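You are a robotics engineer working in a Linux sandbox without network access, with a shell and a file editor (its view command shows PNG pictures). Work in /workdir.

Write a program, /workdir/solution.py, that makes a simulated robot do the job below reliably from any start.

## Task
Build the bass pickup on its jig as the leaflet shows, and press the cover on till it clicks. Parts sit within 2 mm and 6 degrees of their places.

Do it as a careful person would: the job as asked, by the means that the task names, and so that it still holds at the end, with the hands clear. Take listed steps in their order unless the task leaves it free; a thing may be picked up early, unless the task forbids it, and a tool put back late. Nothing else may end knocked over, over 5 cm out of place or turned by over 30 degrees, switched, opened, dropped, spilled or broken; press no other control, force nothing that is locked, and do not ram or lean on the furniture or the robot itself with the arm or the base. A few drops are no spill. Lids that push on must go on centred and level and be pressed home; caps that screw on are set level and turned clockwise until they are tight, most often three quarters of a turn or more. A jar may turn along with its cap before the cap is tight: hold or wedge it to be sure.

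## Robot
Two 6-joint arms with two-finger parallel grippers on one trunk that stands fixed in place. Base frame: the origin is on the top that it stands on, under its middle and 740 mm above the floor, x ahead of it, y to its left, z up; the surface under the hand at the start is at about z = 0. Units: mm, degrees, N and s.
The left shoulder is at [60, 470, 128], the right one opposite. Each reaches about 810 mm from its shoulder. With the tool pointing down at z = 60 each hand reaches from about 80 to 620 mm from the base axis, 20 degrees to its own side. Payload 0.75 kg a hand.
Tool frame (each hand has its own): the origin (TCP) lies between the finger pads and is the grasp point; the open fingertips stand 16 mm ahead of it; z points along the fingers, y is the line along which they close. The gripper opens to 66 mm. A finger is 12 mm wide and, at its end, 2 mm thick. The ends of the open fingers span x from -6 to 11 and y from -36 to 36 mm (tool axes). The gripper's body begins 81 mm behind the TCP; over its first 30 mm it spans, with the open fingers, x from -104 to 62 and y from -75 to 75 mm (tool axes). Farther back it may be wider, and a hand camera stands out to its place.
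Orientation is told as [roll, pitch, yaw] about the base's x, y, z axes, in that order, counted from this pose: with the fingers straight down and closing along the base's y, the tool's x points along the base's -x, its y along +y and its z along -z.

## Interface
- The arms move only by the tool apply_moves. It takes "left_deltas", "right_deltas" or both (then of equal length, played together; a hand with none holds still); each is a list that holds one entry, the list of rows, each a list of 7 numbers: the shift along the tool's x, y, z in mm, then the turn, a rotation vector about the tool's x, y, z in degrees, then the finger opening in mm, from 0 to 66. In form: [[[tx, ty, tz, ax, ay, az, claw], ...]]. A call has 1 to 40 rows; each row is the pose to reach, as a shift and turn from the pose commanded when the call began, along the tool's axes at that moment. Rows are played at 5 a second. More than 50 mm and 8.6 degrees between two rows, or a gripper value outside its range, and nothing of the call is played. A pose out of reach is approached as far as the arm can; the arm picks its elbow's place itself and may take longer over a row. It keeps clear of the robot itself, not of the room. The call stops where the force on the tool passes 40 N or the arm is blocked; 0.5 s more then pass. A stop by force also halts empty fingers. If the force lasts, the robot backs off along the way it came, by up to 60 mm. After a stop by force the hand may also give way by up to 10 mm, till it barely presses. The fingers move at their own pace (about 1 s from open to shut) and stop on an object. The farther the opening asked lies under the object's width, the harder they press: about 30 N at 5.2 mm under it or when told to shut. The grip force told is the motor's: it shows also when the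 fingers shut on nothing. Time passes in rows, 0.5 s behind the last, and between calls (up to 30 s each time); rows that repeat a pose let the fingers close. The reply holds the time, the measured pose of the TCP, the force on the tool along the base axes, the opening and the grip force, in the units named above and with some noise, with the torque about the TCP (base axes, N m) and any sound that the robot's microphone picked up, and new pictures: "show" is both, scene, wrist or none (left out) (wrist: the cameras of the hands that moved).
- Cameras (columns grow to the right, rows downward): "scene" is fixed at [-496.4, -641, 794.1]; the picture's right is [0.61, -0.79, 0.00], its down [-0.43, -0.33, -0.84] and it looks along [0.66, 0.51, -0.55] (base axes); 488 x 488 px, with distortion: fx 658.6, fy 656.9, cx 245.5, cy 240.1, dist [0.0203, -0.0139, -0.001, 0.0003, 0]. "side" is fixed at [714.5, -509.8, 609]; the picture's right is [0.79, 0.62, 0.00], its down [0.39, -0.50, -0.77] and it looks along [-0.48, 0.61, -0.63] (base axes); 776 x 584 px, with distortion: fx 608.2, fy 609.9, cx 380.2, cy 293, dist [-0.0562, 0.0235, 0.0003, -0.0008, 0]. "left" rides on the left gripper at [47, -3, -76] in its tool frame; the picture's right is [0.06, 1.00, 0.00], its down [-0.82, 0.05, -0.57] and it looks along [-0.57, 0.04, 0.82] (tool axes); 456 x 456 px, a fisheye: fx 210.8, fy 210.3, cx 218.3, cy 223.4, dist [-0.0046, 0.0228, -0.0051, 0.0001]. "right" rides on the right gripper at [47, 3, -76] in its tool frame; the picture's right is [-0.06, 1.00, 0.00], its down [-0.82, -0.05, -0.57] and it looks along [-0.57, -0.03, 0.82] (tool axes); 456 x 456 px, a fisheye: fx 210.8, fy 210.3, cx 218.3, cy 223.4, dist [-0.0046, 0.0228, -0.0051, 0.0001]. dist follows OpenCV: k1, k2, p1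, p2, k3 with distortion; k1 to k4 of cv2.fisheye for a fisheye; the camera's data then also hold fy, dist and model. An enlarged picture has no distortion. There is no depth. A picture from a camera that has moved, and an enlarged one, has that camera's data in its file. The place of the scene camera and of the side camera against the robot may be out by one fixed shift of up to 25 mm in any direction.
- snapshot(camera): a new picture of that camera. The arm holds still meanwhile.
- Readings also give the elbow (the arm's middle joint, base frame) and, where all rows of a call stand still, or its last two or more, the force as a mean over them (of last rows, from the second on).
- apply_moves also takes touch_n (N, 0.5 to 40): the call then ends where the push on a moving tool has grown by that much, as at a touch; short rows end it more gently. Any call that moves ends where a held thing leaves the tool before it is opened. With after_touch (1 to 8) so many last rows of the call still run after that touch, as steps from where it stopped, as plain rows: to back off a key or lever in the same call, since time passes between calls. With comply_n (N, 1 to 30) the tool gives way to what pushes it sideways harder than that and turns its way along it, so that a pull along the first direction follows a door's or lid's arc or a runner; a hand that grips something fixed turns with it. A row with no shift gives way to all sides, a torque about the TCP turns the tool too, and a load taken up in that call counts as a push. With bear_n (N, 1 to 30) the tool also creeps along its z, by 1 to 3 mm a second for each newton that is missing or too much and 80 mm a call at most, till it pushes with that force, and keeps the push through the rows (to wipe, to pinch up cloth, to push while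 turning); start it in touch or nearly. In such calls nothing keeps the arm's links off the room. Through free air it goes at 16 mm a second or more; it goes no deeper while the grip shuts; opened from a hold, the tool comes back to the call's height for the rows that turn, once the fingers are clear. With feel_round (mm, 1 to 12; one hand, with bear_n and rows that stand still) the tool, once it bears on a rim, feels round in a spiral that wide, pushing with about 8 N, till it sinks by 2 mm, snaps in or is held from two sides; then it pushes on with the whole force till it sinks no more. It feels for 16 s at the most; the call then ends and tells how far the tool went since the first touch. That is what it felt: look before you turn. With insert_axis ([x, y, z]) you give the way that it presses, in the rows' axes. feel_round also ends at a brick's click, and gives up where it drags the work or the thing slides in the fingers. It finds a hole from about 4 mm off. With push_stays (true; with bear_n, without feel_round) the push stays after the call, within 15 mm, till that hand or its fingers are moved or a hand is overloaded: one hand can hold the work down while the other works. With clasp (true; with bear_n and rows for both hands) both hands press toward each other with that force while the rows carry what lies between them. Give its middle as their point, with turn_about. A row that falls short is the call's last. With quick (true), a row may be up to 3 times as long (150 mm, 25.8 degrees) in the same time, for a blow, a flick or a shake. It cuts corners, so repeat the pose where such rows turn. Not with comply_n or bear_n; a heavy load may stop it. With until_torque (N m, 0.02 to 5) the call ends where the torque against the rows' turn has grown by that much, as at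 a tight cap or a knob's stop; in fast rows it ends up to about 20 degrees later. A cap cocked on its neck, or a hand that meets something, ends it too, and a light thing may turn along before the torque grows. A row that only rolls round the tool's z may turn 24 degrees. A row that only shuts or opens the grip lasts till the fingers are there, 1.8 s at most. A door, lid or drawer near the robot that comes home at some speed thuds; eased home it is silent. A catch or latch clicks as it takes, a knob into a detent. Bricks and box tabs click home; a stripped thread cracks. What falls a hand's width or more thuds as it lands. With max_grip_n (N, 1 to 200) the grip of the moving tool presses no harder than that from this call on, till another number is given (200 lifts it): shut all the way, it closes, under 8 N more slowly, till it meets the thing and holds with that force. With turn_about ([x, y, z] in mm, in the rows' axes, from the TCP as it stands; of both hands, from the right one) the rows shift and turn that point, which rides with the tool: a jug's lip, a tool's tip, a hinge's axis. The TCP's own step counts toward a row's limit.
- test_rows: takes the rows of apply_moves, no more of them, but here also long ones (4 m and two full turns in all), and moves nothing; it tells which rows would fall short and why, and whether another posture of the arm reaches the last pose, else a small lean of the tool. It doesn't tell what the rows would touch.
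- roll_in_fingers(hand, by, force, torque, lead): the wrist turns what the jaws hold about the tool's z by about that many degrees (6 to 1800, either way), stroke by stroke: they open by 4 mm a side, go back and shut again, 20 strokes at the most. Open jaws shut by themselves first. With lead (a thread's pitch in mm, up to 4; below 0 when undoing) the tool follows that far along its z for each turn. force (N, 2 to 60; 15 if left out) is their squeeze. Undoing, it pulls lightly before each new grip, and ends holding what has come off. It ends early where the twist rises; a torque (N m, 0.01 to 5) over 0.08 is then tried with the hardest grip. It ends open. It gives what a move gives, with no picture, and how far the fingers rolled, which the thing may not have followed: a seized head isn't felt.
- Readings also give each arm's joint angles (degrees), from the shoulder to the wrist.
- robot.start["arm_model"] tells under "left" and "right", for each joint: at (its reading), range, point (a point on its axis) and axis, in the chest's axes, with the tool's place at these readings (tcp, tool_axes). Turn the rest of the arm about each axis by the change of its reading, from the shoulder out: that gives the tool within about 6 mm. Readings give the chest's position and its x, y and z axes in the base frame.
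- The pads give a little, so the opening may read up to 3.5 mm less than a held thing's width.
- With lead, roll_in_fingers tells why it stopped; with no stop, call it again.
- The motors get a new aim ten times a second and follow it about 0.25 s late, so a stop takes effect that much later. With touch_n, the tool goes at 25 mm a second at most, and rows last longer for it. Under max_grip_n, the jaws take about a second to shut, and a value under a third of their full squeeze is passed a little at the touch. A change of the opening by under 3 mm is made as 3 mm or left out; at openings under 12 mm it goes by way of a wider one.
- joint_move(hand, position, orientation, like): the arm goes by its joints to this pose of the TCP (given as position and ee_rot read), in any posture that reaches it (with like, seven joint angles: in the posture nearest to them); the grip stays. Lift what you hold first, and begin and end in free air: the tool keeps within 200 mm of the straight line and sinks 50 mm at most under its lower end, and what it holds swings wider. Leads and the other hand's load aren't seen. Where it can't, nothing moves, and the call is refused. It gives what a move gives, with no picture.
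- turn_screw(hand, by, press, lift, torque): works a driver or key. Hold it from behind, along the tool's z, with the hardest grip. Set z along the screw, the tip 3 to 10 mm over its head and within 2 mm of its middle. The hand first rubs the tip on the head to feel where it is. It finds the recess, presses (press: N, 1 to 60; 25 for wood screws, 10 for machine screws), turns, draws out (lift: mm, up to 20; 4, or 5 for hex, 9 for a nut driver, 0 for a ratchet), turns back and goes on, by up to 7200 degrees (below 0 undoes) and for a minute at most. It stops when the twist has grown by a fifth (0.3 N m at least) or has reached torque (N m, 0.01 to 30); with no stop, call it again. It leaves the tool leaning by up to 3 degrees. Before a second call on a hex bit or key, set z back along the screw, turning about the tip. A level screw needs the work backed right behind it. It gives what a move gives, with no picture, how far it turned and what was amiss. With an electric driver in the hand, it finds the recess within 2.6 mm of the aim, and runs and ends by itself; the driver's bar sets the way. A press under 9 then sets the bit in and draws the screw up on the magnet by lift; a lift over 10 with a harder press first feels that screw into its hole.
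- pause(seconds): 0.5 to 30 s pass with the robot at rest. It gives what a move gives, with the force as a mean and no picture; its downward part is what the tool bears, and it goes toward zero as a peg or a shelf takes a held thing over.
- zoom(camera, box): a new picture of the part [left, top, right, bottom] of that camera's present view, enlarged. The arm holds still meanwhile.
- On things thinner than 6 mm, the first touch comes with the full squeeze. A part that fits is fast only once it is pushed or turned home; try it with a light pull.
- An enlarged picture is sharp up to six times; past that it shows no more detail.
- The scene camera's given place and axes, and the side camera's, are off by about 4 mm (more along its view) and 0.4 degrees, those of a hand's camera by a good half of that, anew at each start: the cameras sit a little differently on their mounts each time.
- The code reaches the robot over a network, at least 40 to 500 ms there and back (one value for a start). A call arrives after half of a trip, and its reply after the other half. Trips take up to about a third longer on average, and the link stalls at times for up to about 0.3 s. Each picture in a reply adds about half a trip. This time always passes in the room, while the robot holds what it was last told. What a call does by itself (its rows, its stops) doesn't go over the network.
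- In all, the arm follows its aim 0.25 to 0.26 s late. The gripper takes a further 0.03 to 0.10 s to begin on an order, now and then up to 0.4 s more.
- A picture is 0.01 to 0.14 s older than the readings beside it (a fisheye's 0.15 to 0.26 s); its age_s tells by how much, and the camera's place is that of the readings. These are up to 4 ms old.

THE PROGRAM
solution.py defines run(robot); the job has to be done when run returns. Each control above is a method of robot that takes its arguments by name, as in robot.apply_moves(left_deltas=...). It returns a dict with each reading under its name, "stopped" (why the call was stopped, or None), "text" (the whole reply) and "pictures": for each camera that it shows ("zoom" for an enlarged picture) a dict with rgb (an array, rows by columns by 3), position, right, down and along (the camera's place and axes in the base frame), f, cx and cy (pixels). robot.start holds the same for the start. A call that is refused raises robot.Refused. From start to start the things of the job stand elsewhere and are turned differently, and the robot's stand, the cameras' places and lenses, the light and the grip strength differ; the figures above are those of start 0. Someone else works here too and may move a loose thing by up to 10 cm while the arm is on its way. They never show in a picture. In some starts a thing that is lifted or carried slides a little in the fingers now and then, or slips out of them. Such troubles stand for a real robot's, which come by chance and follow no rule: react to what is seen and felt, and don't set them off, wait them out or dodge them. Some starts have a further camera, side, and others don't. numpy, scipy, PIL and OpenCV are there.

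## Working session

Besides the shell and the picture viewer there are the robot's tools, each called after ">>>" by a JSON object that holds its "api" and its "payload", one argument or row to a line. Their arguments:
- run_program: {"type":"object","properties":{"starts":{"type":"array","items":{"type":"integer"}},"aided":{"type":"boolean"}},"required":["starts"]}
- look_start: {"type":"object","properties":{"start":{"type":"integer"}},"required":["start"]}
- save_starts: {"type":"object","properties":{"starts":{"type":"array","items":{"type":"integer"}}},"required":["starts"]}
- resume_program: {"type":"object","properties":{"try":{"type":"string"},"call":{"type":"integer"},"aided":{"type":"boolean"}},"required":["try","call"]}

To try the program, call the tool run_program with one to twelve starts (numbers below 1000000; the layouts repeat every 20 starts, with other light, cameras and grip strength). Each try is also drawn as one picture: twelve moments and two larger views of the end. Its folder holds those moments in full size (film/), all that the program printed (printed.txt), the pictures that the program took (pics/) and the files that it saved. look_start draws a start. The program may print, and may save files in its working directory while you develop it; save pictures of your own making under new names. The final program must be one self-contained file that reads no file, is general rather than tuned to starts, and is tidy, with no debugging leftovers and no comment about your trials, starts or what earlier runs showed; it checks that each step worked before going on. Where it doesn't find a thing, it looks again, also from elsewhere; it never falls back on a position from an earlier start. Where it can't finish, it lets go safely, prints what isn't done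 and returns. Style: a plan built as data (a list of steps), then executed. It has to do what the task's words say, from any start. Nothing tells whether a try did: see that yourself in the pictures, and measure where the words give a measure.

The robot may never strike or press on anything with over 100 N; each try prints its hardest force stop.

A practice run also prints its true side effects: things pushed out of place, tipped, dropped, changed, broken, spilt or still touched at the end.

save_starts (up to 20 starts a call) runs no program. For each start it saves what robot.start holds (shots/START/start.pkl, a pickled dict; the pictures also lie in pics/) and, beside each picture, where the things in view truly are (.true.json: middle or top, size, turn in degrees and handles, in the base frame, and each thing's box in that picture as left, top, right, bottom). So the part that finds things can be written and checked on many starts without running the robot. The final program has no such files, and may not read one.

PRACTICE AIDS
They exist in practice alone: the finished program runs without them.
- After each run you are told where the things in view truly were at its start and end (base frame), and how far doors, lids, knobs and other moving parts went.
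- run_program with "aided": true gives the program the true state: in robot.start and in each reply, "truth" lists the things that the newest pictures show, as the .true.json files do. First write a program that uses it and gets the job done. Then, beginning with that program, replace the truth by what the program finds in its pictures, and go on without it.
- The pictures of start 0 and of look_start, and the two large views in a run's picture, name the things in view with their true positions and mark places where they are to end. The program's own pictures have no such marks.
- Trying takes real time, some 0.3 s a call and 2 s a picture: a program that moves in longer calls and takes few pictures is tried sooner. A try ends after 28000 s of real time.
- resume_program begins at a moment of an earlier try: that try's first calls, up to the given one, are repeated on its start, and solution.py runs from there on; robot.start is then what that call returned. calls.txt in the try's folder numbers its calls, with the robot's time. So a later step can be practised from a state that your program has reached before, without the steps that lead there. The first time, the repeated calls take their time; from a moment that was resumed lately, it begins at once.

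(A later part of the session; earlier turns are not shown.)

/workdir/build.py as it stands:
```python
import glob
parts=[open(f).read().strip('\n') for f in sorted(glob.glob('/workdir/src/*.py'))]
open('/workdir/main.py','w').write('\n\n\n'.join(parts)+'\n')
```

```bash
cd /workdir; sed -n 1000,1460p clean.py
```

```text
    def lifted(arm, tool, height=95.):
        """A pose with its fingertips at least this high, drawn in if the arm is too short for it."""
        tool = raised(tool, max(height - apply(tool, TIP)[2], 0))
        reach = apply(tool, arm.chain.wrist) - arm.chain.shoulder
        excess = max(np.linalg.norm(reach) - .975 * arm.chain.span, 0)
        return shift(*-unit(reach[:2]) * excess * 1.1) @ tool

    @staticmethod
    def rest_pose(arm):
        return tool_pose((270, 430 * arm.side, 170), -20 * arm.side)

    def park(self, arm):
        self.cross(arm, self.rest_pose(arm))

    def easiest(self, arm, tools):
        """The pose among these that suits the arm best, and its strain."""
        strains = [self.strain(arm, tool) for tool in tools]
        return tools[int(np.argmin(strains))], min(strains)


# ---------------------------------------------------------------- calibration

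LOOKOUTS = ((300, 60), (250, 160), (330, -30), (220, 0))
# Views of the jig: the hand's turn from the arm's own bearing, its lean and the camera's distance.
CALIBRATION_VIEWS = ((0, -25, 190), (-65, -10, 165), (65, -10, 165), (0, -10, 240),
                     (130, 15, 165), (-130, 15, 165))


def viewpoint(bench, arm, point, yaw, lean, distance):
    """A pose from which the camera sees a point above the fingertips, drawn in if need be."""
    tool = tool_pose((0, 0, 0), yaw, lean)
    camera = tool @ arm.mount
    sight = unit(camera[:3, 2] - .5 * camera[:3, 1])
    return bench.lifted(arm, shift(*point - sight * distance - camera[:3, 3]) @ tool)


def see_jig(bench, arm, tool, shape):
    """Goes to a viewpoint; gives the jig's pose as seen from there, or None."""
    if not bench.try_travel(arm, tool):
        return None
    bench.glances.append(arm.glance())
    if bench.jig is None:
        bench.leaflet = find_leaflet(bench.glances)
    at = spot_jig(bench.glances[-1], shape, bench.leaflet)
    if at is None:
        return None
    at, quality = fit([arm.look(Thing(JIG, at).corners(), 0)], shape, at, (10, 10, 10, 3, 3, 3))
    return at if quality > .55 else None


def search_jig(bench, arm):
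    """Looks for the jig from one place after another."""
    known, shape = ([], JIG.shape) if bench.jig is None else ([bench.jig.pose[:2, 3]], bench.work())
    for place in known + list(LOOKOUTS):
        point = np.r_[place, 0]
        at = see_jig(bench, arm, viewpoint(bench, arm, point, bearing(arm, point), -15, 290), shape)
        if at is not None:
            return at
    raise Setback('the jig is nowhere to be seen')


def sight_jig(bench, arm, views):
    """The arm's angles and the jig's pose in the camera's frame, from several sides."""
    at, sightings = search_jig(bench, arm), []
    for yaw, lean, distance in views:
        middle = np.r_[at[:2, 3], 16]
        tool = viewpoint(bench, arm, middle, bearing(arm, middle) + yaw, lean, distance)
        seen = see_jig(bench, arm, tool, JIG.shape) if bench.strain(arm, tool) < 50 else None
        if seen is not None:
            at = seen
            sightings.append((arm, arm.angles, inv(arm.tool @ arm.mount) @ at))
    bench.park(arm)
    return sightings


def calibrate(bench):
    """Finds the joints' offsets that make all views of the jig agree on one jig lying flat."""
    sightings = [sighting for arm in bench.arms for sighting in sight_jig(bench, arm, CALIBRATION_VIEWS)]
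    sightings += sight_jig(bench, bench.arms[0], CALIBRATION_VIEWS[:1])  # disagrees if the jig was moved
    if min(sum(arm is seer for seer, _, _ in sightings) for arm in bench.arms) < 3:
        raise Setback('the jig was seen from too few sides')

    def seen_jigs(offsets):
        own = dict(zip(bench.arms, offsets))
        return [arm.chain.forward(angles + own[arm][:6] * DEG) @ turn(*own[arm][6:]) @ arm.mount @ seen
                for arm, angles, seen in sightings]

    def misses(x):
        jig = first @ twist([*x[18:20], 0, 0, 0, x[20]])
        return np.array([delta(jig, facing(seen, jig)) for seen in seen_jigs(x[:18].reshape(2, 9))])

    def residuals(x):
        return np.r_[(misses(x) / [.4, .4, .4, .2, .2, .2]).ravel(),
                     (x[:18].reshape(2, 9) / np.repeat([2, .2], [6, 3])).ravel()]

    first = level(seen_jigs(np.zeros((2, 9)))[0])
    x = least_squares(residuals, np.zeros(21)).x
    x = least_squares(residuals, x, loss='soft_l1').x
    if np.abs(misses(x)[:, :3]).max() > 3:
        raise Setback('the views of the jig disagree')
    for arm, offsets in zip(bench.arms, x[:18].reshape(2, 9)):
        arm.offsets, arm.mount = offsets[:6] * DEG, turn(*offsets[6:]) @ arm.mount
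        for view in bench.glances:
            if view.arm == arm.hand:
                view.pose = arm.chain.forward(view.angles + arm.offsets) @ arm.mount
    bench.jig = Thing(JIG, first @ twist([*x[18:20], 0, 0, 0, x[20]]))
    bench.things, bench.leaflet = [bench.jig], find_leaflet(bench.glances)


def facing(at, like):
    """The pose of a thing whose ends are alike, turned to face the same way as another."""
    return at if at[:3, 0] @ like[:3, 0] >= 0 else at @ turn(z=180)


def get_ready(bench):
    """Takes both hands aside and lets each camera find its own fingers."""
    for arm in bench.arms:
        arm.jump(bench.rest_pose(arm))
    for arm in bench.arms:
        poses = [bench.rest_pose(arm) @ turn(z=yaw) for yaw in (35, -35, 0)]
        if not (arm.find_mount(poses) or arm.find_mount([raised(at, -80) for at in poses])):
            raise Setback(f'the {arm.hand} camera does not see its fingers')


# ---------------------------------------------------------------- surveying the bench

def zigzag(xs, ys):
    return [(x, y) for k, y in enumerate(ys) for x in xs[::(-1) ** k]]


SURVEY = zigzag((150, 250, 350, 430), (290, 180, 70)) + zigzag((140, 240, 340, 440), (-40, -130, -220, -310))
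WIDER_SURVEY = (zigzag((100, 200, 300, 400, 500), (350, 240, 130, 30))
                + zigzag((80, 180, 280, 380, 480), (-30, -140, -250, -360)))
STOCK = {BLOCK: 1, BOARD: 1, PLATE: 1, COVER: 1, COIL: 2, BAR: 1, POLE: 8}


def overviews(bench, places, turned=0.):
    """Enlarged pictures from straight above these places."""
    views = []
    for x, y in places:
        options = []
        for arm, yaw, height in itertools.product(bench.arms, (0, -35, 35, -70, 70, 180), (200, 240)):
            tool = tool_pose((0, 0, 0), yaw + turned)
            tool = shift(*(x, y, height) - (tool @ arm.mount)[:3, 3]) @ tool
            rolling = np.linalg.norm(delta(arm.tool, tool)[3:])
            cost = bench.strain(arm, tool) + abs(yaw) / 10 + rolling / 20 + height / 5 + 15 * (arm.side * y < 0)
            options.append((cost, arm, tool))
        cost, arm, tool = min(options, key=lambda item: item[0])
        if cost < 120 and bench.try_travel(arm, tool):
            views.append(arm.enlarge(np.array([0, -.88]), .75))
    return views


@dataclass(frozen=True, eq=False)
class Lie:
    """One way in which a kind of thing may lie, and what it then looks like from above."""
    kind: Kind
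    rest: np.ndarray   # its pose when it lies so at the origin
    step: int          # the steps, in degrees, in which it is looked for
    lifts: tuple       # how far over what lies under its middle its underside may be
    spots: list        # places on its top that, like their mirror images, have this colour:
    tint: tuple        # the logarithms of red and of blue over green, and how far they may be off
    shade: tuple       # the least and the most green
    enough: float = 1  # the share of the spots that has to show it
    odds: float = 1    # how likely it is to lie so


def on_side(kind, **axis):
    return shift(z=kind.size[1] / 2) @ turn(**axis) @ shift(z=-kind.size[2] / 2)


FLAT = np.eye(4)
GREY, WOOD, COPPER = (0, 0, .17), (.22, -.28, .25), (.58, -.6, .27)
LIES = (Lie(BLOCK, FLAT, 4, (0,), [(80, 68, 14)], WOOD, (30, 255)),
        Lie(BOARD, FLAT, 4, (0,), [(80, 64, 8)], WOOD, (30, 255)),
        Lie(PLATE, FLAT, 3, (0, 8), [(26, 17, 2)], (.17, -.75, .33), (50, 255)),
        Lie(COVER, FLAT, 4, (0, 8), [(19, 0, 22)], (.04, -.2, .2), (110, 255)),
        Lie(COIL, FLAT, 4, (-6, 0, 8), [(19, 6, 13)], GREY, (15, 170)),
        Lie(COIL, on_side(COIL, x=90), 4, (0,), [(x, 1.5, 21) for x in (5, 15, 25, 35, 39)], COPPER, (15, 255)),
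        Lie(BAR, FLAT, 4, (0, 8), [(22, 2, 6)], GREY, (10, 150)),
        Lie(BAR, on_side(BAR, x=90), 4, (0,), [(22, .5, 12)], GREY, (10, 150), odds=.6),
        Lie(POLE, FLAT, 180, (-8, 0), [(1.3, 1.3, 23)], GREY, (45, 255)),
        Lie(POLE, on_side(POLE, y=90), 10, (0,), [(7, .8, 9.5), (3, 2.6, 8.7)], GREY, (45, 255), .5))


def lies(kind):
    return [lie for lie in LIES if lie.kind is kind]


def looks_right(views, lie, at, dark=False):
    """The share of the pictures in which a thing has its colour there, and its surroundings another."""
    spots = np.vstack([np.multiply(lie.spots, (*signs, 1)) for signs in QUADRANTS])
    extent = np.abs(Thing(lie.kind, lie.rest).corners()).max(0)
    around = np.c_[outline(*extent[:2] + 5, 5, 2), np.full(12, extent[2] / 2)]
    votes = []
    for view in views:
        placed = [apply(inv(view.pose) @ at @ inv(lie.rest), points) for points in (spots, around)]
        placed = [points[view.shows(points)] for points in placed]
        if min(map(len, placed)):
            inside, outside = (sample(view.rgb, view.project(points)[None])[0] for points in placed)
            logs = np.log(inside + 10.)
            right = np.linalg.norm(logs[:, ::2] - logs[:, 1:2] - lie.tint[:2], axis=1) < lie.tint[2]
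            brightest = 1.15 * np.median(outside[:, 1]) if dark else lie.shade[1]
            right &= (inside[:, 1] >= lie.shade[0]) & (inside[:, 1] <= brightest)
            contrast = np.log(outside + 10.) - np.median(logs[right] if right.any() else logs, axis=0)
            alike = (np.ptp(contrast, axis=1) < .13) & (np.abs(contrast[:, 1]) < .3)
            if lie.tint is COPPER and right.mean() > .08:
                right |= inside[:, 1] > 180  # copper glints white, but never all over
            votes.append(min(right.mean() / lie.enough, 1) * np.clip(1.4 - 3 * alike.mean(), 0, 1))
    return np.sum(votes) / max(len(votes), 1.5)


class Sweep:
    """The edges that several pictures agree on, on level planes at one height after another."""

    def __init__(self, views):
        nadirs = np.array([view.pose[:2, 3] for view in views])
        self.corner = np.floor(nadirs.min(0) - 170)
        self.size = [fft.next_fast_len(int(side)) for side in np.ptp(nadirs, axis=0)[::-1] + 342]
        self.views, self.spectra = views, {}

    def spectrum(self, height):
        if height not in self.spectra:
            total, count = np.zeros(self.size, np.complex64), np.zeros(self.size, np.float32)
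            for view in self.views:
                column, row = (view.pose[:2, 3] - 170 - self.corner).astype(int)
                low = self.corner + (column, row)
                image, valid = top_view(view, view.image, height, (low, low + 340), 1)
                window = np.s_[row:row + 340, column:column + 340]
                total[window] += edge_field(image, .8).view(np.complex64)[..., 0] * valid
                count[window] += valid
            self.spectra[height] = fft.fft2(total / np.maximum(count + .3, 2.3))
        return self.spectra[height]

    def floor(self, things):
        """The height of what a thing would lie on, for each pixel."""
        heights = np.zeros(self.size, np.uint8)
        tops = [apply(thing.pose, top) for thing in things for top in thing.kind.shape.tops
                if np.ptp(top, axis=0).max() > 30 and tilt(thing.pose) < 4]
        for top in sorted(tops, key=lambda ring: ring[:, 2].mean()):
            cv2.fillConvexPoly(heights, np.int32(np.round(top[:, :2] - self.corner)), round(top[:, 2].mean()))
        return heights

    def candidates(self, lie, things):
        """The poses in which a thing that lies so suits the edges best, with their merits."""
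        shape = lie.kind.shape
        slants = (0, -65, -40, 40, 65) if lie.kind is POLE and tilt(lie.rest) > 45 else (0,)
        i = np.unique(np.hstack([shape.seen_from(apply(inv(lie.rest) @ turn(x=slant), 1e4 * UP)) for slant in slants]))
        points = apply(lie.rest, shape.points[i])
        run = shape.directions[i] @ lie.rest[:2, :3].T @ (1, 1j)
        usual = np.median(points[:, 2])
        weights = shape.weights[i] * (np.abs(points[:, 2] - usual) < 5) * (np.abs(run) > .5)
        floor, feet = self.floor(things), {}
        for height, lift in itertools.product(np.unique(floor).tolist(), lie.lifts):
            if lift >= 0 or height == BLOCK.size[2]:
                feet[height + lift] = feet.get(height + lift, False) | (floor == height)
        best, yaws, heights = np.zeros((3, *self.size), np.float32)
        for yaw in range(0, 180, lie.step):
            kernel = stamp(points[:, :2] @ turn(z=yaw)[:2, :2].T,
                           -run ** 2 * np.exp(2j * yaw * DEG) * weights / weights.sum(), 1)
            wanted, half = fft.fft2(kernel, self.size).conj(), len(kernel) // 2
            for foot, allowed in feet.items():
                merit = fft.ifft2(self.spectrum(2 * round((foot + usual) / 2)) * wanted).real
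                merit = np.roll(merit, (half, half), (0, 1))
                better = allowed & (merit > best)
                best[better], yaws[better], heights[better] = merit[better], yaw, foot
        peaks = np.argwhere((best >= cv2.dilate(best, np.ones((9, 9)))) & (best > .13))
        return [(best[peak], shift(*self.corner + peak[::-1], heights[peak]) @ turn(z=yaws[peak]) @ lie.rest)
                for peak in sorted(map(tuple, peaks), key=lambda peak: -best[peak])[:250]]


def in_the_clear(bench, thing):
    """Whether a thing could be there without lying inside the leaflet's stand or a known thing."""
    half = np.array(thing.kind.size) / 2
    core = apply(thing.pose, np.linspace(-1, 1, 9)[:, None] * half * np.where(half == half.max(), .85, 0) + half * UP)
    if bench.leaflet is not None and leaflet_distance(bench.leaflet, core.mean(0)[None])[0] < 8:
        return False
    if thing.kind is POLE:
        core = np.vstack([core[4:], core[4:] + 6 * UP])
        return all(other.distance(core).min() > (4 if other.kind is POLE else 1.5) for other in bench.things)
    return all(other.distance(core + 9 * UP * bench.bears(other) * (other.kind is not thing.kind)).min() > 1.5
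               for other in bench.things)


def trust(bench, thing):
    """A factor that shrinks each time a closer look has found no such thing there."""
    return .4 ** sum(other.kind is thing.kind and abs(abs(other.pose[2, 2]) - abs(thing.pose[2, 2])) < .5
                     and np.linalg.norm(other.middle - thing.middle) < 4 + thing.kind.size[0] / 3
                     for other in bench.vacant)


def recognise(bench, views):
    """Adds what the pictures show to the things on the bench, till the stock is complete."""
    sweeps = [Sweep(own) for own in ([view for view in views if view.arm == arm.hand] for arm in bench.arms) if own]
    for kind, count in STOCK.items():
        if bench.count(kind) >= count:
            continue
        supports = [thing for thing in bench.things if bench.bears(thing)]
        found = []
        for sweep, lie in itertools.product(sweeps, lies(kind)):
            clear = (item for item in sweep.candidates(lie, supports) if in_the_clear(bench, Thing(kind, item[1])))
            found += [(merit * lie.odds * looks_right(sweep.views, lie, at), sweep.views, lie, at)
                      for merit, at in itertools.islice(clear, 40)]
        for score, own, lie, at in sorted(found, key=lambda item: -item[0] * trust(bench, Thing(kind, item[3]))):
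            thing = Thing(kind, at)
            if score > .12 and in_the_clear(bench, thing):
                if bench.count(kind) < count:
                    if kind is not POLE:
                        spread = (4, 4, 0, 0, 0, 3) if kind in (BLOCK, BOARD) else kind.spread(4, 4, 3, 1, 3, 3)
                        thing.pose, _ = fit(own, kind.shape, at, spread, (4, 3, 2, 1.5), frame=at @ inv(lie.rest))
                    bench.things.append(thing)


def survey(bench):
    """Finds all loose things anew, each time from other places."""
    bench.surveys += 1
    views = overviews(bench, *((WIDER_SURVEY, -25), (SURVEY, 0), (SURVEY, 25))[bench.surveys % 3])
    bench.things = [thing for thing in bench.things if bench.is_built(thing)]
    recognise(bench, views)
    bench.stale = False


# ---------------------------------------------------------------- planning how a part is moved

@dataclass
class Hold:
    """One way for an arm to hold a part."""
    arm: Arm
    tool: np.ndarray   # the tool's pose in the part's frame
    width: float
    cost: float


@dataclass
class Move:
    """A hold with the pose in which the part is taken and the one in which it is put down."""
    hold: Hold
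    start: np.ndarray
    opening: float
    cost: float
    goal: np.ndarray = None
    final: bool = False   # whether the goal is the part's seat


def spins(kind, at):
    """The poses, the same way up, in which a part looks as it does in this one."""
    return [at @ turn(z=angle) for angle in range(0, 360, 30 if kind is POLE else 180)]


def like_poses(kind, at):
    flipped = at @ shift(z=kind.size[2]) @ turn(y=180)
    return spins(kind, at) + (spins(kind, flipped) if kind.reversible else [])


def stands_on_edge(thing):
    return thing.kind is not POLE and abs(thing.pose[2, 1]) > .75


def tipped(kind):
    """A part on one long edge, from where it falls flat."""
    return shift(y=kind.size[1] / 2) @ turn(x=-45) @ shift(y=-kind.size[1] / 2)


def rest_for(kind, tool):
    """How a part is put down by a tool that has this pose in the part's frame."""
    if abs(tool[2, 1]) > .7:
        return tipped(kind)
    return on_side(kind, y=-90) if tool[2, 2] > -.35 else FLAT


def holds(bench, kind, on_edge=False):
    frame, grips, width = FLAT, kind.grips, kind.size[1]
    if on_edge:
        frame, grips, width = inv(on_side(kind, x=-90)), [Grip(0, max(width - 8, width * .6))], kind.size[2]
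    leans = {lean: .15 * abs(lean) + .1 * max(lean, 0) for lean in range(-30, 31, 10)}
    if kind is POLE:
        leans.update({-50: 10, -45: 10, 40: 10, 45: 10, 90: 8})
    return [Hold(arm, frame @ tool_pose((grip.x, 0, grip.z), 90 if grip.crosswise else 0, lean),
                 grip.crosswise or width, grip.cost + leans[lean])
            for arm, lean, grip in itertools.product(bench.arms, leans, grips)]


def crowding(bench, thing, tool, opening):
    """What speaks against having the fingers there, opened so far."""
    room = bench.room(apply(tool, finger_points(opening)), [thing])
    return np.interp(room, (-2.5, -1, 1, 3), (100, 40, 8, 0))


def ways_to_take(bench, thing):
    """The moves, as yet without a goal, by which a part can be picked up, the easiest first."""
    moves = []
    for hold, start in itertools.product(holds(bench, thing.kind, stands_on_edge(thing)),
                                         like_poses(thing.kind, thing.pose)):
        tool = start @ hold.tool
        if tool[2, 2] > -.6 or abs(tool[2, 1]) > .45:
            continue
        cost = hold.cost + bench.strain(hold.arm, tool)
        if cost < 100:
            cost += sum(15 for other in bench.awkward if np.linalg.norm(delta(other, tool)) < 12)
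            extra, gap = min((crowding(bench, thing, tool, hold.width + 2 * gap) + 2 * (5 - gap), gap)
                             for gap in (5, 3.5, 2.5))
            moves.append(Move(hold, start, hold.width + 2 * gap, cost + extra))
    return sorted(moves, key=lambda move: move.cost)


def way_to_seat(bench, hold, kind, seat):
    """The cost of bringing a part so held to a seat, and the like pose of the seat that is easiest."""
    return min(((bench.strain(hold.arm, raised(goal @ hold.tool, kind.entry + 5)), goal)
                for goal in spins(kind, seat)), key=lambda item: item[0])


def free_spots(bench, thing, near):
    """Poses flat on the table with room all round, the nearest first."""
    a, b = np.array(thing.kind.size[:2]) / 2
    ground = np.array(list(itertools.product(np.linspace(-a, a, 7), (-b - 8, 0, b + 8), [4])))
    places = sorted(itertools.product(range(120, 440, 30), range(-360, 361, 30)),
                    key=lambda place: np.hypot(*place - near[:2]))
    for place in places:
        if bench.room(np.array([[*place, 4]]), [thing], table=-50) > b + 26:
            spots = [shift(*place) @ turn(z=yaw) for yaw in range(0, 360, 30)]
            yield from (spot for spot in spots if bench.room(apply(spot, ground), [thing], table=-50) > 18)


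def direct_moves(bench, takes, kind, seat):
    """Moves that bring a part right to its seat; those that cannot be the best are left out."""
    least = 100
    for take in takes:
        if take.hold.tool[2, 2] < -.85 and take.cost < least:
            cost, goal = way_to_seat(bench, take.hold, kind, seat)
            least = min(least, take.cost + cost)
            yield replace(take, cost=take.cost + cost, goal=goal, final=True)


def stopovers(bench, takes, thing, seat):
    """Moves to free spots, with the cost of going on from there to the seat counted in."""
    kind, least = thing.kind, 200
    lasts = [min(((hold.cost + way_to_seat(bench, hold, kind, seat)[0], hold) for hold in holds(bench, kind)
                  if hold.arm is arm and hold.cost < 8), key=lambda item: item[0]) for arm in bench.arms]
    least_last = min(cost for cost, _ in lasts)

    def onward(arm, spot, rest):
        if tilt(rest) > 80:  # a pole that is laid down is stood up next, by a hand that leans one way and then the other
            return sum(bench.strain(arm, spot @ tool_pose((0, 0, z), 0, lean)) for z, lean in ((5, -45), (15, 45)))
        return min(cost + bench.strain(last.arm, spot @ turn(z=yaw) @ last.tool)
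                   for (cost, last), yaw in itertools.product(lasts, (0, 180))) - least_last

    rests = [rest_for(kind, take.hold.tool) for take in takes]
    options = sorted(((take.cost + least_last + (65 if tilt(rest) > 80 else 25), take, rest)
                      for take, rest in zip(takes, rests)), key=lambda option: option[0])[:5]
    spots = itertools.islice(free_spots(bench, thing, (thing.middle + seat[:3, 3]) / 2), 600)
    for rank, spot in enumerate(spots):
        hopeful = [(cost + rank / 40, take, rest) for cost, take, rest in options if cost + rank / 40 < least]
        if not hopeful:
            return
        for cost, take, rest in hopeful:
            cost += bench.strain(take.hold.arm, spot @ rest @ take.hold.tool)
            if cost < least:
                cost += onward(take.hold.arm, spot, rest)
            if cost < least:
                least = cost
                yield replace(take, cost=cost, goal=spot @ rest)
```

```bash
cd /workdir; sed -n 1460,1900p clean.py
```

```text
                yield replace(take, cost=cost, goal=spot @ rest)


def plan_move(bench, thing, seat):
    """The move that brings a part to its seat or, if that is easier, to a free spot on the way."""
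    takes = ways_to_take(bench, thing)
    moves = list(direct_moves(bench, takes, thing.kind, seat))
    if all(move.cost > 30 for move in moves):
        moves += stopovers(bench, takes, thing, seat)
    best = min(moves, key=lambda move: move.cost, default=None)
    if best is None or best.cost > 160:
        bench.forget(thing)
        raise Setback(f'no arm can get at the {thing.kind.name}')
    return best


# ---------------------------------------------------------------- taking a part and putting it down

def is_plausible(bench, view, thing):
    """Whether a fitted part rests on something and, if its outline says little, has its colour too."""
    on_work = np.linalg.norm((thing.middle - bench.jig.middle)[:2]) < 110
    if not -6 < thing.corners()[:, 2].min() < (60 if on_work else 23):
        return False
    if thing.kind not in (POLE, BAR) or on_work:
        return True
    lie, at = min(itertools.product(lies(thing.kind), like_poses(thing.kind, thing.pose)),
                  key=lambda pair: tilt(pair[1] @ inv(pair[0].rest)))
    return looks_right([view], replace(lie, tint=(0, 0, .28), shade=(0, 255)), at, dark=thing.kind is BAR) > .1


def fit_loose(view, thing, others):
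    """The pose of a loose part in a close picture, and the share of its edges that were found."""
    kind, frame = thing.kind, shift(*thing.middle)
    if kind is POLE:
        lying = abs(thing.pose[2, 2]) < .7
        starts = hunt(view, kind.shape, thing.pose, 9, (-8, 0, 8) if lying else (0,), others, frame, count=9)
        return best_fit([view], kind.shape, [thing.pose] + starts, (5, 5, .3, .2, .2, 8 * lying),
                        others=others, frame=frame, reaches=(2, 1.5, .8, .5))
    starts = hunt(view, kind.shape, thing.pose, 22, (-4, 0, 4), others, frame)
    at, quality = best_fit([view], kind.shape, starts, kind.spread(8, 8, 1.5, 1.5, 1.5, 4), others=others, frame=frame)
    if quality > .7:
        return at, quality
    centre = thing.pose @ shift(z=kind.size[2] / 2)
    for roll, pitch in itertools.product((-8, 0, 8), (-16, -8, 0, 8, 16)):
        guess = centre @ turn(roll, pitch) @ inv(centre) @ thing.pose
        starts += hunt(view, kind.shape, guess, 22, (0,), others, frame, count=2)
    leaning = best_fit([view], kind.shape, starts, (12, 12, 5, 8, 8, 5), others=others, frame=frame,
                       reaches=(4, 3, 2, 1.5, .8, .5))
    return leaning if leaning[1] > quality + (.3 if kind is BAR else .05) else (at, quality)


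def measure(bench, arm, thing):
    """Looks closely at a loose part and corrects its pose; tells whether it was about there."""
    kind, others = thing.kind, bench.others(thing)
    view = arm.look(thing.corners(), 14 if kind is POLE else 22)
    at, quality = fit_loose(view, thing, others)
    if quality < (.45 if kind in (POLE, BAR) else .58) or not is_plausible(bench, view, Thing(kind, at)):
        bench.disown(thing)
        raise Setback(f'the {kind.name} is not where it was seen')
    change = np.linalg.norm(delta(thing.pose, at).reshape(2, 3), axis=1).max()
    thing.pose = at
    return change < 7


def clear_above(thing, tool, gap):
    """The tool raised till the fingertips are so far above the part's middle section."""
    half = np.array(thing.kind.size) / 2
    top = thing.middle[2] + np.abs(thing.pose[2, :3]) @ np.minimum(half, (12, 99, 99))
    return raised(tool, top + gap - apply(tool, TIP)[2])


def approach(bench, thing, seat):
    """Brings a hand over a part; gives the move that suits the part as it is seen from there."""
    for _ in range(5):
        move = plan_move(bench, thing, seat)
        arm, thing.pose = move.hold.arm, move.start
        tool = clear_above(thing, thing.pose @ move.hold.tool, 24)
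        if tool[2, 2] > -.8:
            closing = heading(tool @ turn(z=90)) - 90
            tool, _ = bench.easiest(arm, [tool_pose(apply(tool, TIP), closing, lean) for lean in (-5, -20, -30)])
        arm.opening = OPEN
        if not bench.try_travel(arm, tool):
            bench.awkward.append(thing.pose @ move.hold.tool)
        elif measure(bench, arm, thing):
            return move
    raise Setback(f'no hand gets a steady view of the {thing.kind.name}')


def take(bench, thing, move):
    """Picks up the part that the hand is over."""
    arm, tool = move.hold.arm, thing.pose @ move.hold.tool
    arm.opening = move.opening
    bench.travel(arm, clear_above(thing, tool, 7))
    arm.settle(clear_above(thing, tool, 5), 1.2, 2.5)
    arm.settle(tool, .9, .8, 6, 5)
    if arm.tip[2] - apply(tool, TIP)[2] < 4:
        arm.grip(0., 7)
    if not move.hold.width - 4 < arm.width < move.hold.width + 1.5:
        bench.awkward.append(tool)
        if arm.width < move.opening - 3:
            bench.disown(thing)
        arm.grip(move.opening)
        raise Setback(f'the fingers did not get the {thing.kind.name}')
    drawn_over = apply(inv(arm.tool) @ tool, TIP)[1]
    arm.load, arm.held = thing, shift(y=-drawn_over) @ inv(arm.tool) @ thing.pose
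    arm.move(raised(arm.tool, 30), pace=6)


def sight_held(arm, view, others=(), radius=0.):
    """Corrects the pose of the part in the fingers by a picture; tells whether it was made out."""
    kind, start, pads = arm.load.kind, view.tool @ arm.held, view.tool @ shift(*TIP - 4 * UP)
    slight = (radius if kind.relief == 1 else 0, (-4, 0, 4), kind.spread(2, .7, 2, 1, 4, 1))
    for radius, turns, spread in (slight, (10, range(-24, 25, 4), (3, .7, 3, 1, 4, 1))):
        starts = hunt(view, kind.shape, start, radius, turns, others, pads, (0, 2, 4)) if radius else []
        at, quality = best_fit([view], kind.shape, [start] + starts, spread, frame=pads,
                               others=others, reaches=(1.5, 1, .6, .4))
        if quality > .5:
            arm.held, arm.load.pose = inv(view.tool) @ at, at
            return True
    return False


def let_go(arm):
    """Opens the fingers a little and draws them off the part."""
    arm.grip(min(arm.width + 9, OPEN))
    arm.load = None
    back = arm.tool @ shift(z=-10) if abs(arm.tool[2, 1]) > .5 else raised(arm.tool, 10)
    arm.move(back, raised(back, 25), pace=6)
    arm.grip(OPEN, 3)


def put_down(bench, arm, goal):
    """Sets the held part down on the table."""
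    thing = arm.load
    bench.travel(arm, raised(goal @ inv(arm.held), 25))
    seen = sight_held(arm, arm.look(Thing(thing.kind, arm.tool @ arm.held).corners()), radius=3)
    arm.settle(raised(goal @ inv(arm.held), 4), 3., 1., 3)
    arm.move(raised(goal @ inv(arm.held), -1), pace=2.5, free=False)
    thing.pose = goal @ inv(tipped(thing.kind)) if 20 < tilt(goal) < 70 else goal
    let_go(arm)
    if not seen:
        bench.forget(thing)
        raise Setback(f'the {thing.kind.name} was put down unseen')


def put_aside(bench, arm):
    """Sets the held part down on the nearest free spot that suits the arm."""
    rest = rest_for(arm.load.kind, inv(arm.held))
    goals = [spot @ rest for spot in itertools.islice(free_spots(bench, arm.load, arm.tip), 400)]
    put_down(bench, arm, min(goals, key=lambda goal: bench.strain(arm, goal @ inv(arm.held))
                             + np.linalg.norm(goal[:3, 3] - arm.tip) / 30))


def clear_hands(bench):
    """Gets both hands empty and above the things, whatever they were doing."""
    for arm in bench.arms:
        if arm.load is not None:
            arm.grip(0., 7)
            if arm.width < 2.5:
                bench.forget(arm.load)
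                arm.load, bench.dropped = None, True
        if arm.tip[2] < 60 or arm.adrift:
            arm.move(bench.lifted(arm, arm.tool), pace=8, free=False)
        if arm.adrift:
            arm.jump(arm.tool)
        if arm.load is not None:
            put_aside(bench, arm)
        arm.opening = OPEN


# ---------------------------------------------------------------- seating a part

def sight_work(bench, views, host, radius=0., others=()):
    """Corrects the pose of the jig with all that is on it, and then that of the host alone."""
    jig, shape, others = bench.jig, bench.work(), list(others)
    starts = [jig.pose] + (hunt(views[-1], shape, jig.pose, radius, (-2, 0, 2), others, count=2) if radius else [])
    at, quality = best_fit(views, shape, starts, (3, 3, 1, .5, .5, 2), others=others,
                           reaches=(3, 1.5, .8, .5) if radius else (1.5, .8, .5))
    if quality < .4:
        raise JigMoved('the jig is not where it was')
    jig.pose = at
    if host is not jig:
        at, quality = fit(views, host.kind.shape, host.host.pose @ host.seat, (.5, .5, .1, .05, .05, .4),
                          (1, .6, .4), others + bench.others(host))
        host.pose = at


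def find_work(bench):
    """Finds the jig again after it was moved, with a hand that is empty."""
    arm = next(arm for arm in bench.arms if arm.load is None)
    arm.opening = OPEN
    bench.jig.pose = facing(level(search_jig(bench, arm)), bench.jig.pose)


def sight(bench, arm, host, seat, radius=0.):
    """Looks at the held part and at its seat; gives how far the one is from the other."""
    kind = arm.load.kind
    arm.load.pose = arm.tool @ arm.held
    wide = [arm.look(bench.jig.corners(), 0)] if radius else []
    entering = Thing(kind, host.pose @ seat @ shift(z=kind.entry))
    view = arm.look(np.vstack([arm.load.corners(), entering.corners()]), 18)
    if not sight_held(arm, view, [(host.kind.shape, host.pose)] * (kind is POLE), min(radius, 3)):
        raise Setback(f'the {kind.name} cannot be made out in the fingers')
    sight_work(bench, [view] + wide, host, radius, [(kind.shape, arm.load.pose)])
    off = delta(host.pose @ seat, arm.load.pose)
    return off


def is_guided(kind, off):
    """Whether a part that is so far from its seat has entered its guides."""
    return off[2] < kind.guided and (np.abs(off[:2]) < ((2, .9) if kind is BAR else 3.5)).all()


def over(arm, host, seat, height):
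    """The tool's pose that holds the part so high above its seat."""
    return host.pose @ seat @ shift(z=height) @ inv(arm.held)


def enter_guides(bench, arm, host, seat):
    """Lines the held part up, lowers it, and rubs it round if it lands on a rim; tells whether it is in."""
    kind = arm.load.kind
    for _ in range(3):
        arm.settle(over(arm, host, seat, kind.entry + 4), 1., 1.5, 3)
        if np.hypot(*sight(bench, arm, host, seat)[:2]) < 1.5:
            break
    arm.move(over(arm, host, seat, kind.entry - 4.5), pace=2.5, free=False)
    off, aside = sight(bench, arm, host, seat), np.zeros(2)
    for depth, radii in ((6, (.7, 1.3)), (5, (1.3, 2)), (4, (2, 2.7))):
        if is_guided(kind, off):
            break
        arm.rub(over(arm, host, seat @ shift(*aside), kind.entry), depth, radii)
        off = sight(bench, arm, host, seat)
        aside -= .7 * off[:2].clip(-2, 2)
    return is_guided(kind, off)


def seat_part(bench, arm, host, seat):
    """Brings the held part down into its guides on the host and lets it go."""
    kind = arm.load.kind

    def arrive():
        bench.travel(arm, over(arm, host, seat, max(kind.entry + 14, 28)))
        sight(bench, arm, host, seat, 10)

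    try:
        arrive()
    except JigMoved:
        find_work(bench)
        arrive()
    if not any(enter_guides(bench, arm, host, seat) for _ in range(4)):
        raise Setback(f'the {kind.name} does not go onto its seat')
    fingers = finger_points(arm.width + 4)
    for height in np.arange(kind.release, kind.guided - 2, .5):
        if bench.room(apply(over(arm, host, seat, height), fingers), [arm.load]) > 1:
            break
    arm.move(over(arm, host, seat, height), pace=2.5, free=False)
    arm.load.pose = host.pose @ seat
    let_go(arm)


def slanting_view(bench, arm, kind, host, seat, swings):
    """A picture of a seat from aslant, taken with the hand swung round it by the easiest of these angles."""
    due = Thing(kind, host.pose @ seat)
    eye = due.middle + 140 * UP + 95 * unit(arm.tool[:3, 0] * (1, 1, 0))
    tool = shift(*eye - (arm.tool @ arm.mount)[:3, 3] - due.middle) @ arm.tool
    tools = [bench.lifted(arm, shift(*due.middle) @ turn(z=swing) @ tool, 78) for swing in swings]
    tool, strain = bench.easiest(arm, tools)
    if strain < 40:
        bench.try_travel(arm, tool)
    view = arm.look(np.vstack([due.corners(), host.corners() if kind is not PLATE else due.corners()]), 15)
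    sight_work(bench, [view], host, 4, [(kind.shape, due.pose)])
    return view


def inspect(bench, arm, thing, host, seat):
    """Looks for a part on its seat or above it; gives how far off it is, or None if it is not there."""
    kind = thing.kind
    views = [slanting_view(bench, arm, kind, host, seat, [0])]
    if kind is BAR:  # its height shows only from two sides
        before = bench.jig.pose
        views.append(slanting_view(bench, arm, kind, host, seat, [80, -80, 55, -55]))
        views[0].pose = bench.jig.pose @ inv(before) @ views[0].pose
    due, others = host.pose @ seat, bench.others(thing)
    slants = (0,) if kind is POLE else (0, -5, 5)
    starts = [due @ shift(z=height) @ turn(y=slant)
              for height, slant in itertools.product(np.arange(0, kind.entry + 1, 3), slants) if height or not slant]
    spread = {POLE: (.3, .3, 12, 1, 1, .01), BAR: (1, 1, 5, .5, 3, 1)}.get(kind, (1, 1, 5, 3, 3, 1))
    fits = [fit(views, kind.shape, start, spread, (2, 1.5, .8, .5), others) for start in starts]
    at, quality = max(fits, key=lambda item: item[1] - .004 * abs(delta(due, item[0])[2]))
    if quality < .45 or delta(due, at)[2] < (-1.5 if kind is POLE else -3):
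        return None
    thing.pose = at
    return delta(due, at)


def is_home(kind, off):
    return np.abs(off[:2]).max() < 1.9 and off[2] < {COVER: 2.6, POLE: 3.2}.get(kind, 1.9) and np.abs(off[3:]).max() < 4


def fingertips_on(bench, thing, host, arms, along=0.):
    """Brings closed fingertips just over a place on a part's top; gives the arm and its pose there."""
    def top():
        return apply(thing.pose, (along, 0, 2 if thing.kind is PLATE else thing.kind.size[2]))

    def cost(arm, yaw, lean):
        tool = tool_pose(top(), yaw, lean)
        return (bench.strain(arm, tool) + .5 * abs(lean) + .5 * max(lean, 0) + 10 * arms.index(arm)
                + np.linalg.norm(delta(arm.tool, tool)[3:]) / 60)

    arm, yaw, lean = min(itertools.product(arms, range(0, 360, 30), (0, -10, -20, -30)), key=lambda way: cost(*way))
    arm.opening = 0.
    bench.travel(arm, raised(tool_pose(top(), yaw, lean), 25))
    on_jig = inv(bench.jig.pose) @ thing.pose
    sight_work(bench, [arm.look(bench.jig.corners(), 0)], host, 10, [] if thing.host else [(thing.kind.shape, thing.pose)])
    thing.pose = bench.jig.pose @ on_jig
    tool = tool_pose(top(), yaw, lean)
    arm.settle(raised(tool, 5), 1., 2., 3)
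    return arm, tool


def nudge_down(bench, arm, thing, host, seat):
    """Pushes on the higher end of a part that has stuck on its way down, and lifts the hand off it again."""
    off = delta(host.pose @ seat, thing.pose)
    along = -np.sign(off[4]) * thing.kind.lever * (abs(off[4]) > 1.5)
    proud = off[2] - along * off[4] * DEG
    arms = sorted(bench.arms, key=lambda other: other is not arm)
    arm, tool = fingertips_on(bench, thing, host, arms, along)
    arm.move(raised(tool, -min(proud + 4, 16)), pace=2.5, free=False)
    arm.move(raised(tool, 30), pace=6)
    arm.grip(OPEN)
    return arm


def make_sure(bench, arm, thing, host, seat):
    """Checks a part that was let go over its seat, helps it down, and counts it as built in."""
    for nudges_left in (2, 1, 0):
        off = inspect(bench, arm, thing, host, seat)
        if off is None:
            bench.forget(thing)
            bench.dropped = True
            break
        if is_home(thing.kind, off):
            thing.host, thing.seat, thing.place = host, seat, seat @ twist(off * [1, 1, 0, 0, 0, 1])
            return
        if not nudges_left or np.abs(off[:2]).max() > 2.5:
            break
        arm = nudge_down(bench, arm, thing, host, seat)
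    raise Setback(f'the {thing.kind.name} does not lie on its seat')


# ---------------------------------------------------------------- the job

def build_in(bench, kind, host_kind, host_number, seat):
    """Fetches a part of this kind and seats it on a part that is built in already."""
    host = bench.built(host_kind)[host_number]
    if bench.stale or not bench.loose(kind):
        survey(bench)
    if not bench.loose(kind):
        raise Setback(f'no loose {kind.name} is to be seen')
    thing = min(bench.loose(kind), key=lambda part: np.linalg.norm(part.middle - host.middle))
    for _ in range(4):
        move = approach(bench, thing, host.pose @ seat)
        arm = move.hold.arm
        take(bench, thing, move)
        if move.final:
            spin = turn(z=heading(inv(host.pose @ seat) @ move.goal))
            seat_part(bench, arm, host, seat @ spin)
            return make_sure(bench, arm, thing, host, seat)
        put_down(bench, arm, move.goal)
    raise Setback(f'the {kind.name} cannot be brought to its seat')


def press_home(bench):
    """Presses on the middle of the cover, ever harder, till it clicks."""
    cover = bench.built(COVER)[0]
    try:
        arm, tool = fingertips_on(bench, cover, cover.host, bench.arms)
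    except JigMoved:
        find_work(bench)
        raise
    arm.move(raised(tool, -4), pace=2.5, free=False)
    for depth in range(8, 48, 3):
        arm.push(raised(tool, -depth))
        if arm.reply.get('heard'):
            break
    heard = arm.reply.get('heard')
    arm.push(raised(tool, 2))
    arm.move(raised(tool, 35), pace=6)
    if not heard:
        raise Setback('the cover did not click')


def stand_clear(bench):
    for arm in bench.arms:
        bench.park(arm)


@dataclass(frozen=True)
class Step:
    title: str
    action: object
    arguments: tuple = ()


PLAN = [
    Step('getting the hands ready', get_ready),
    Step('finding the jig', calibrate),
    Step('baseplate on the jig', build_in, (PLATE, JIG, 0, shift(z=26))),
    Step('ferrite bar between the lugs', build_in, (BAR, PLATE, 0, shift(z=2))),
    *[Step(f'coil {number + 1} on its pins', build_in, (COIL, PLATE, 0, shift(0, y, 8.25)))
      for number, y in enumerate(COIL_ROWS)],
    *[Step(f'pole {slot + 1} in coil {number + 1}', build_in, (POLE, COIL, number, shift(x, 0, -6.25)))
      for number in range(2) for slot, x in enumerate(POLE_SLOTS)],
    Step('cover over the coils', build_in, (COVER, PLATE, 0, shift(z=2))),
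    Step('pressing the cover home', press_home),
]
FINISH = Step('taking the hands clear', stand_clear)


def carry_out(bench, step, attempts=6):
    """Tries a step, each time beginning with empty hands; tells whether it got done."""
    for _ in range(attempts):
        try:
            clear_hands(bench)
            step.action(bench, *step.arguments)
            return True
        except (Setback, bench.robot.Refused) as setback:
            print(f'{step.title}: {setback}')
    return False


def run(robot):
    bench = Bench(robot)
    steps = list(PLAN)
    while steps and carry_out(bench, steps[0]):
        steps.pop(0)
    carry_out(bench, FINISH)
    if steps:
        print('Not done:', '; '.join(step.title for step in steps))
    else:
        print('The pickup is built and its cover has clicked home.')
```

```bash
cd /workdir; grep -n "DBG" src/*.py | cut -c1-220; cat final.py; cat wrapper.py; ls runs | tail -40
```

```text
src/d_arm.py:171:        dbg2('move', self.hand, free, begin, end, self.angles, self.aim, self.bias)  #DBG
src/d_arm.py:246:        dbg('mount', self.hand, quality, at[:3, 3])  #DBG
src/e_finding.py:66:    dbg('leaflet', merit, at[:2, 3], heading(at))  #DBG
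src/f_bench.py:197:        dbg('cross', arm.hand, most, number) if most < 17 or number > 3 else 0  #DBG
src/g_calibration.py:25:    dbg('spot', None if at is None else (at[:3, 3].round(), round(tilt(at))), bench.leaflet is not None and bench.leaflet[:2, 3])  #DBG
src/g_calibration.py:29:    dbg('see', quality, at[:3, 3], tilt(at))  #DBG
src/g_calibration.py:81:    dbg('cal', x[:9], x[9:18], 'rms', np.sqrt((misses(x) ** 2).mean(0)), len(sightings))  #DBG
src/h_survey.py:183:                dbg('found', kind.name, score, thing.middle, tilt(at), bench.count(kind) < count, *[at] * hasattr(bench, 'test'))  #DBG
src/h_survey.py:198:    keep(bench, 'survey', views)  #DBG
src/i_handling.py:152:    dbg('PLAN', thing.kind.name, best.hold.arm.hand, 'cost', best.cost, 'final', best.final, 'tool', delta(DOWN, best.hold.tool @ shift(*TIP)), 'open', best.opening, 'from', thing.middle, 'to', best
src/j_taking.py:40:    keep(None, 'measure', view, thing, others)  #DBG
src/j_taking.py:42:    dbg('measure', kind.name, quality, delta(thing.pose, at) if quality else '')  #DBG
src/j_taking.py:43:    show(view, (kind.shape, at if quality else thing.pose, others), tag='measure')  #DBG
src/j_taking.py:83:    dbg('at grasp', delta(tool, arm.tool))  #DBG
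src/j_taking.py:86:    dbg('closed', arm.width, delta(tool, arm.tool))  #DBG
src/j_taking.py:106:        dbg(' held', quality, delta(start, at), 'f', view.focal[0])  #DBG
src/j_taking.py:110:    show(view, (kind.shape, at, others), tag='badheld')  #DBG
src/k_seating.py:9:    dbg(' work', quality, delta(jig.pose, at))  #DBG
src/k_seating.py:11:        show(views[-1], (shape, at, others), tag='badwork')  #DBG
src/k_seating.py:17:        dbg(' host', quality, delta(host.host.pose @ host.seat, at))  #DBG
src/k_seating.py:39:    show(view, (kind.shape, arm.load.pose, [(host.kind.shape, host.pose)] * (kind is POLE)), (bench.work(), bench.jig.pose, [(kind.shape, arm.load.pose)]), tag='sight')  #DBG
src/k_seating.py:40:    dbg('sight', off, 'F', arm.force)  #DBG
src/k_seating.py:87:    dbg('IN', kind.name)  #DBG
src/k_seating.py:92:    dbg('release', height)  #DBG
src/k_seating.py:121:    keep(None, 'inspect', views, Thing(kind, due), others)  #DBG
src/k_seating.py:128:    for k, view in enumerate(views): show(view, (kind.shape, at, others), tag='check%d' % k)  #DBG
src/k_seating.py:129:    dbg('CHECK', kind.name, quality, delta(due, at))  #DBG
src/l_job.py:14:        keep(bench, 'take')  #DBG
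src/l_job.py:35:        dbg('press', depth, arm.tip - apply(tool, TIP), arm.force, arm.reply.get('heard'))  #DBG
src/l_job.py:81:            dbg('SETBACK', step.title, setback)  #DBG
src/l_job.py:89:        dbg('DONE', steps[0].title)  #DBG
src/l_job.py:91:        keep(bench, 'step', len(PLAN) - len(steps))  #DBG
import subprocess
subprocess.run(['python','/workdir/build.py'])
lines=[l for l in open('/workdir/main.py').read().split('\n') if not l.rstrip().endswith('#DBG')]
open('/workdir/clean.py','w').write('\n'.join(lines))
import sys
sys.path.insert(0,'/workdir')
from devrun import *
def run(robot):
    M.run(start(robot))
020_start33
020_start48
021_start14
021_start16
021_start19
021_start22
021_start26
021_start29
021_start33
021_start48
022_start48
023_start17
023_start19
023_start21
023_start24
023_start27
023_start35
023_start38
023_start48
024_start17
025_start110
025_start111
025_start113
025_start114
026_start100
026_start102
026_start103
026_start105
026_start106
026_start113
027_start201
027_start204
027_start207
027_start215
028_start201
028_start204
028_start215
029_start201
029_start204
029_start215
```

```bash
cd /workdir; cat devrun.py; grep -il "snap\|heard" runs/02*/*.txt | head -30; grep -h -i "heard" runs/02*/dbg.txt | cut -c1-200 | head -80
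```

```text
import pickle,sys,time,traceback,numpy as np,cv2
sys.path.insert(0,'/workdir')
import main as M
np.set_printoptions(precision=2,suppress=True,linewidth=200)
def slim(r):
    r=dict(r)
    if 'pictures' in r: r['pictures']={k:{a:b for a,b in p.items()} for k,p in r['pictures'].items()}
    return r
class Rec:
    def __init__(s,robot):
        s.robot=robot;s.start=robot.start;s.Refused=robot.Refused;s.n=0;s.t=0;s.f=open('rec.pkl','wb');pickle.dump(slim(robot.start),s.f)
        s.truth=robot.start.get('truth',[])
    def __getattr__(s,name):
        def call(**k):
            r=getattr(s.robot,name)(**k);s.n+=1;s.t=r.get('t',s.t)
            pickle.dump((name,k,slim(r)),s.f)
            if r.get('truth'): s.truth=r['truth']
            if r.get('stopped') or 'sound' in r.get('text','') or 'click' in r.get('text',''): dbg('!!',r.get('stopped'),[l for l in r['text'].split('\n') if not l.startswith(('left_','right_','chest'))])
            return r
        return call
R=[None];LOG=[None];FITS=[]
def dbg(*a):
    print('[%d %.0fs]'%(R[0].n,R[0].t),*[np.round(x,2) if isinstance(x,float) else x for x in a],file=LOG[0],flush=True)
def show(view,*items,tag=''):
    im=cv2.resize(view.rgb[...,::-1],None,fx=1.5,fy=1.5,interpolation=cv2.INTER_CUBIC).copy()
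    for (shape,at,others),col in zip(items,[(255,0,255),(0,255,255),(0,0,255),(255,255,0)]*9):
        for p in view.edges(shape,at,others)[1]: cv2.circle(im,tuple(np.round(((p+.5)*1.5-.5)*16).astype(int)),10,col,-1,cv2.LINE_AA,4)
    cv2.imwrite('o%04d_%s.jpg'%(R[0].n,tag),im)
MOV=[]
def dbg2(*a): pickle.dump((R[0].n,)+a,MOV[0]);MOV[0].flush()
M.dbg2=dbg2;M.dbg=dbg;M.show=show
def start(robot):
    R[0]=Rec(robot);LOG[0]=open('dbg.txt','w');MOV[:]=[open('mov.pkl','wb')];return R[0]
def save_state(bench,name,extra=None):
    arms=[{k:v for k,v in a.__dict__.items() if k not in('robot','reply')} for a in bench.arms]
    pickle.dump((arms,{k:v for k,v in bench.__dict__.items() if k not in('robot','arms')},extra),open(name,'wb'))
def true_things(bench,truth):
    K={'brass baseplate':M.PLATE,'ferrite bar':M.BAR,'copper coil':M.COIL,'steel pole':M.POLE,'pickup cover':M.COVER,'pole block':M.BLOCK,'shell board':M.BOARD}
    for t in truth:
        if t['name'] in K and t['tilt']==0:
            k=K[t['name']];bench.things.append(M.Thing(k,M.shift(*t['centre'][:2],t['foot_top_z'][0])@M.turn(z=t['yaw']+(90 if k in(M.BLOCK,M.BOARD) else 0))))
        if 'leaflet' in t['name']: bench.leaflet=M.shift(*t['centre'][:2])@M.turn(z=t['yaw']+90)@M.shift(-96.5)
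def load_state(robot,name):
    arms,rest,extra=pickle.load(open(name,'rb'))
    b=M.Bench.__new__(M.Bench);b.__dict__.update(rest);b.robot=robot;b.arms=[]
    for d in arms:
        a=M.Arm.__new__(M.Arm);a.__dict__.update(d);a.robot=robot;a.reply=robot.start;b.arms.append(a)
    kinds={k.name:k for k in vars(M).values() if isinstance(k,M.Kind)}
    for t in b.things: t.kind=kinds[t.kind.name]
    return b,extra
def keep(bench,tag,*extra):
    n=R[0].n
    import copy
    def lean(v):
        if isinstance(v,M.View): v=copy.copy(v);v.__dict__.pop('image',None)
        if isinstance(v,list): v=[lean(x) for x in v]
        if isinstance(v,M.Thing): v=(v.kind.name,v.pose)
        if isinstance(v,tuple) and len(v)==2 and isinstance(v[0],M.Shape): v=([k.name for k in KINDS if k.shape is v[0]][0],v[1])
        return v
    extra=[lean(e) for e in extra]
    if bench is None: pickle.dump(extra,open('k%04d_%s.pkl'%(n,tag),'wb'));return
    b=copy.copy(bench);b.glances=[]
    save_state(b,'s%04d_%s.pkl'%(n,tag),extra)
KINDS=[k for k in vars(M).values() if isinstance(k,M.Kind)]
KIND={k.name:k for k in KINDS}
M.Kind.__reduce__=lambda s:(kind_named,(s.name,))
def kind_named(n): return KIND[n]
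def revive(v):
    v.image=cv2.GaussianBlur(np.sqrt(v.rgb.astype(np.float32)+8)*16,(0,0),.7);return v
M.keep=keep
runs/020_start22/calls.txt
runs/020_start26/calls.txt
runs/020_start29/calls.txt
runs/020_start30/calls.txt
runs/020_start30/dbg.txt
runs/020_start31/calls.txt
runs/020_start31/dbg.txt
runs/020_start32/calls.txt
runs/020_start32/dbg.txt
runs/020_start33/calls.txt
runs/020_start48/calls.txt
runs/021_start14/calls.txt
runs/021_start14/dbg.txt
runs/021_start16/calls.txt
runs/021_start16/dbg.txt
runs/021_start19/calls.txt
runs/021_start22/calls.txt
runs/021_start22/dbg.txt
runs/021_start26/calls.txt
runs/021_start26/dbg.txt
runs/021_start29/calls.txt
runs/021_start29/dbg.txt
runs/021_start33/calls.txt
runs/021_start33/dbg.txt
runs/021_start48/calls.txt
runs/022_start48/calls.txt
runs/023_start17/calls.txt
runs/023_start17/dbg.txt
runs/023_start19/calls.txt
runs/023_start19/dbg.txt
[130 287s] !! stopped in row 17 (left hand): the held thing left the tool; the commanded pose is now the measured one ['t: 286.8', "left joints allow a turn about the tool's z of: [160.0, -180.0]", 'h
```

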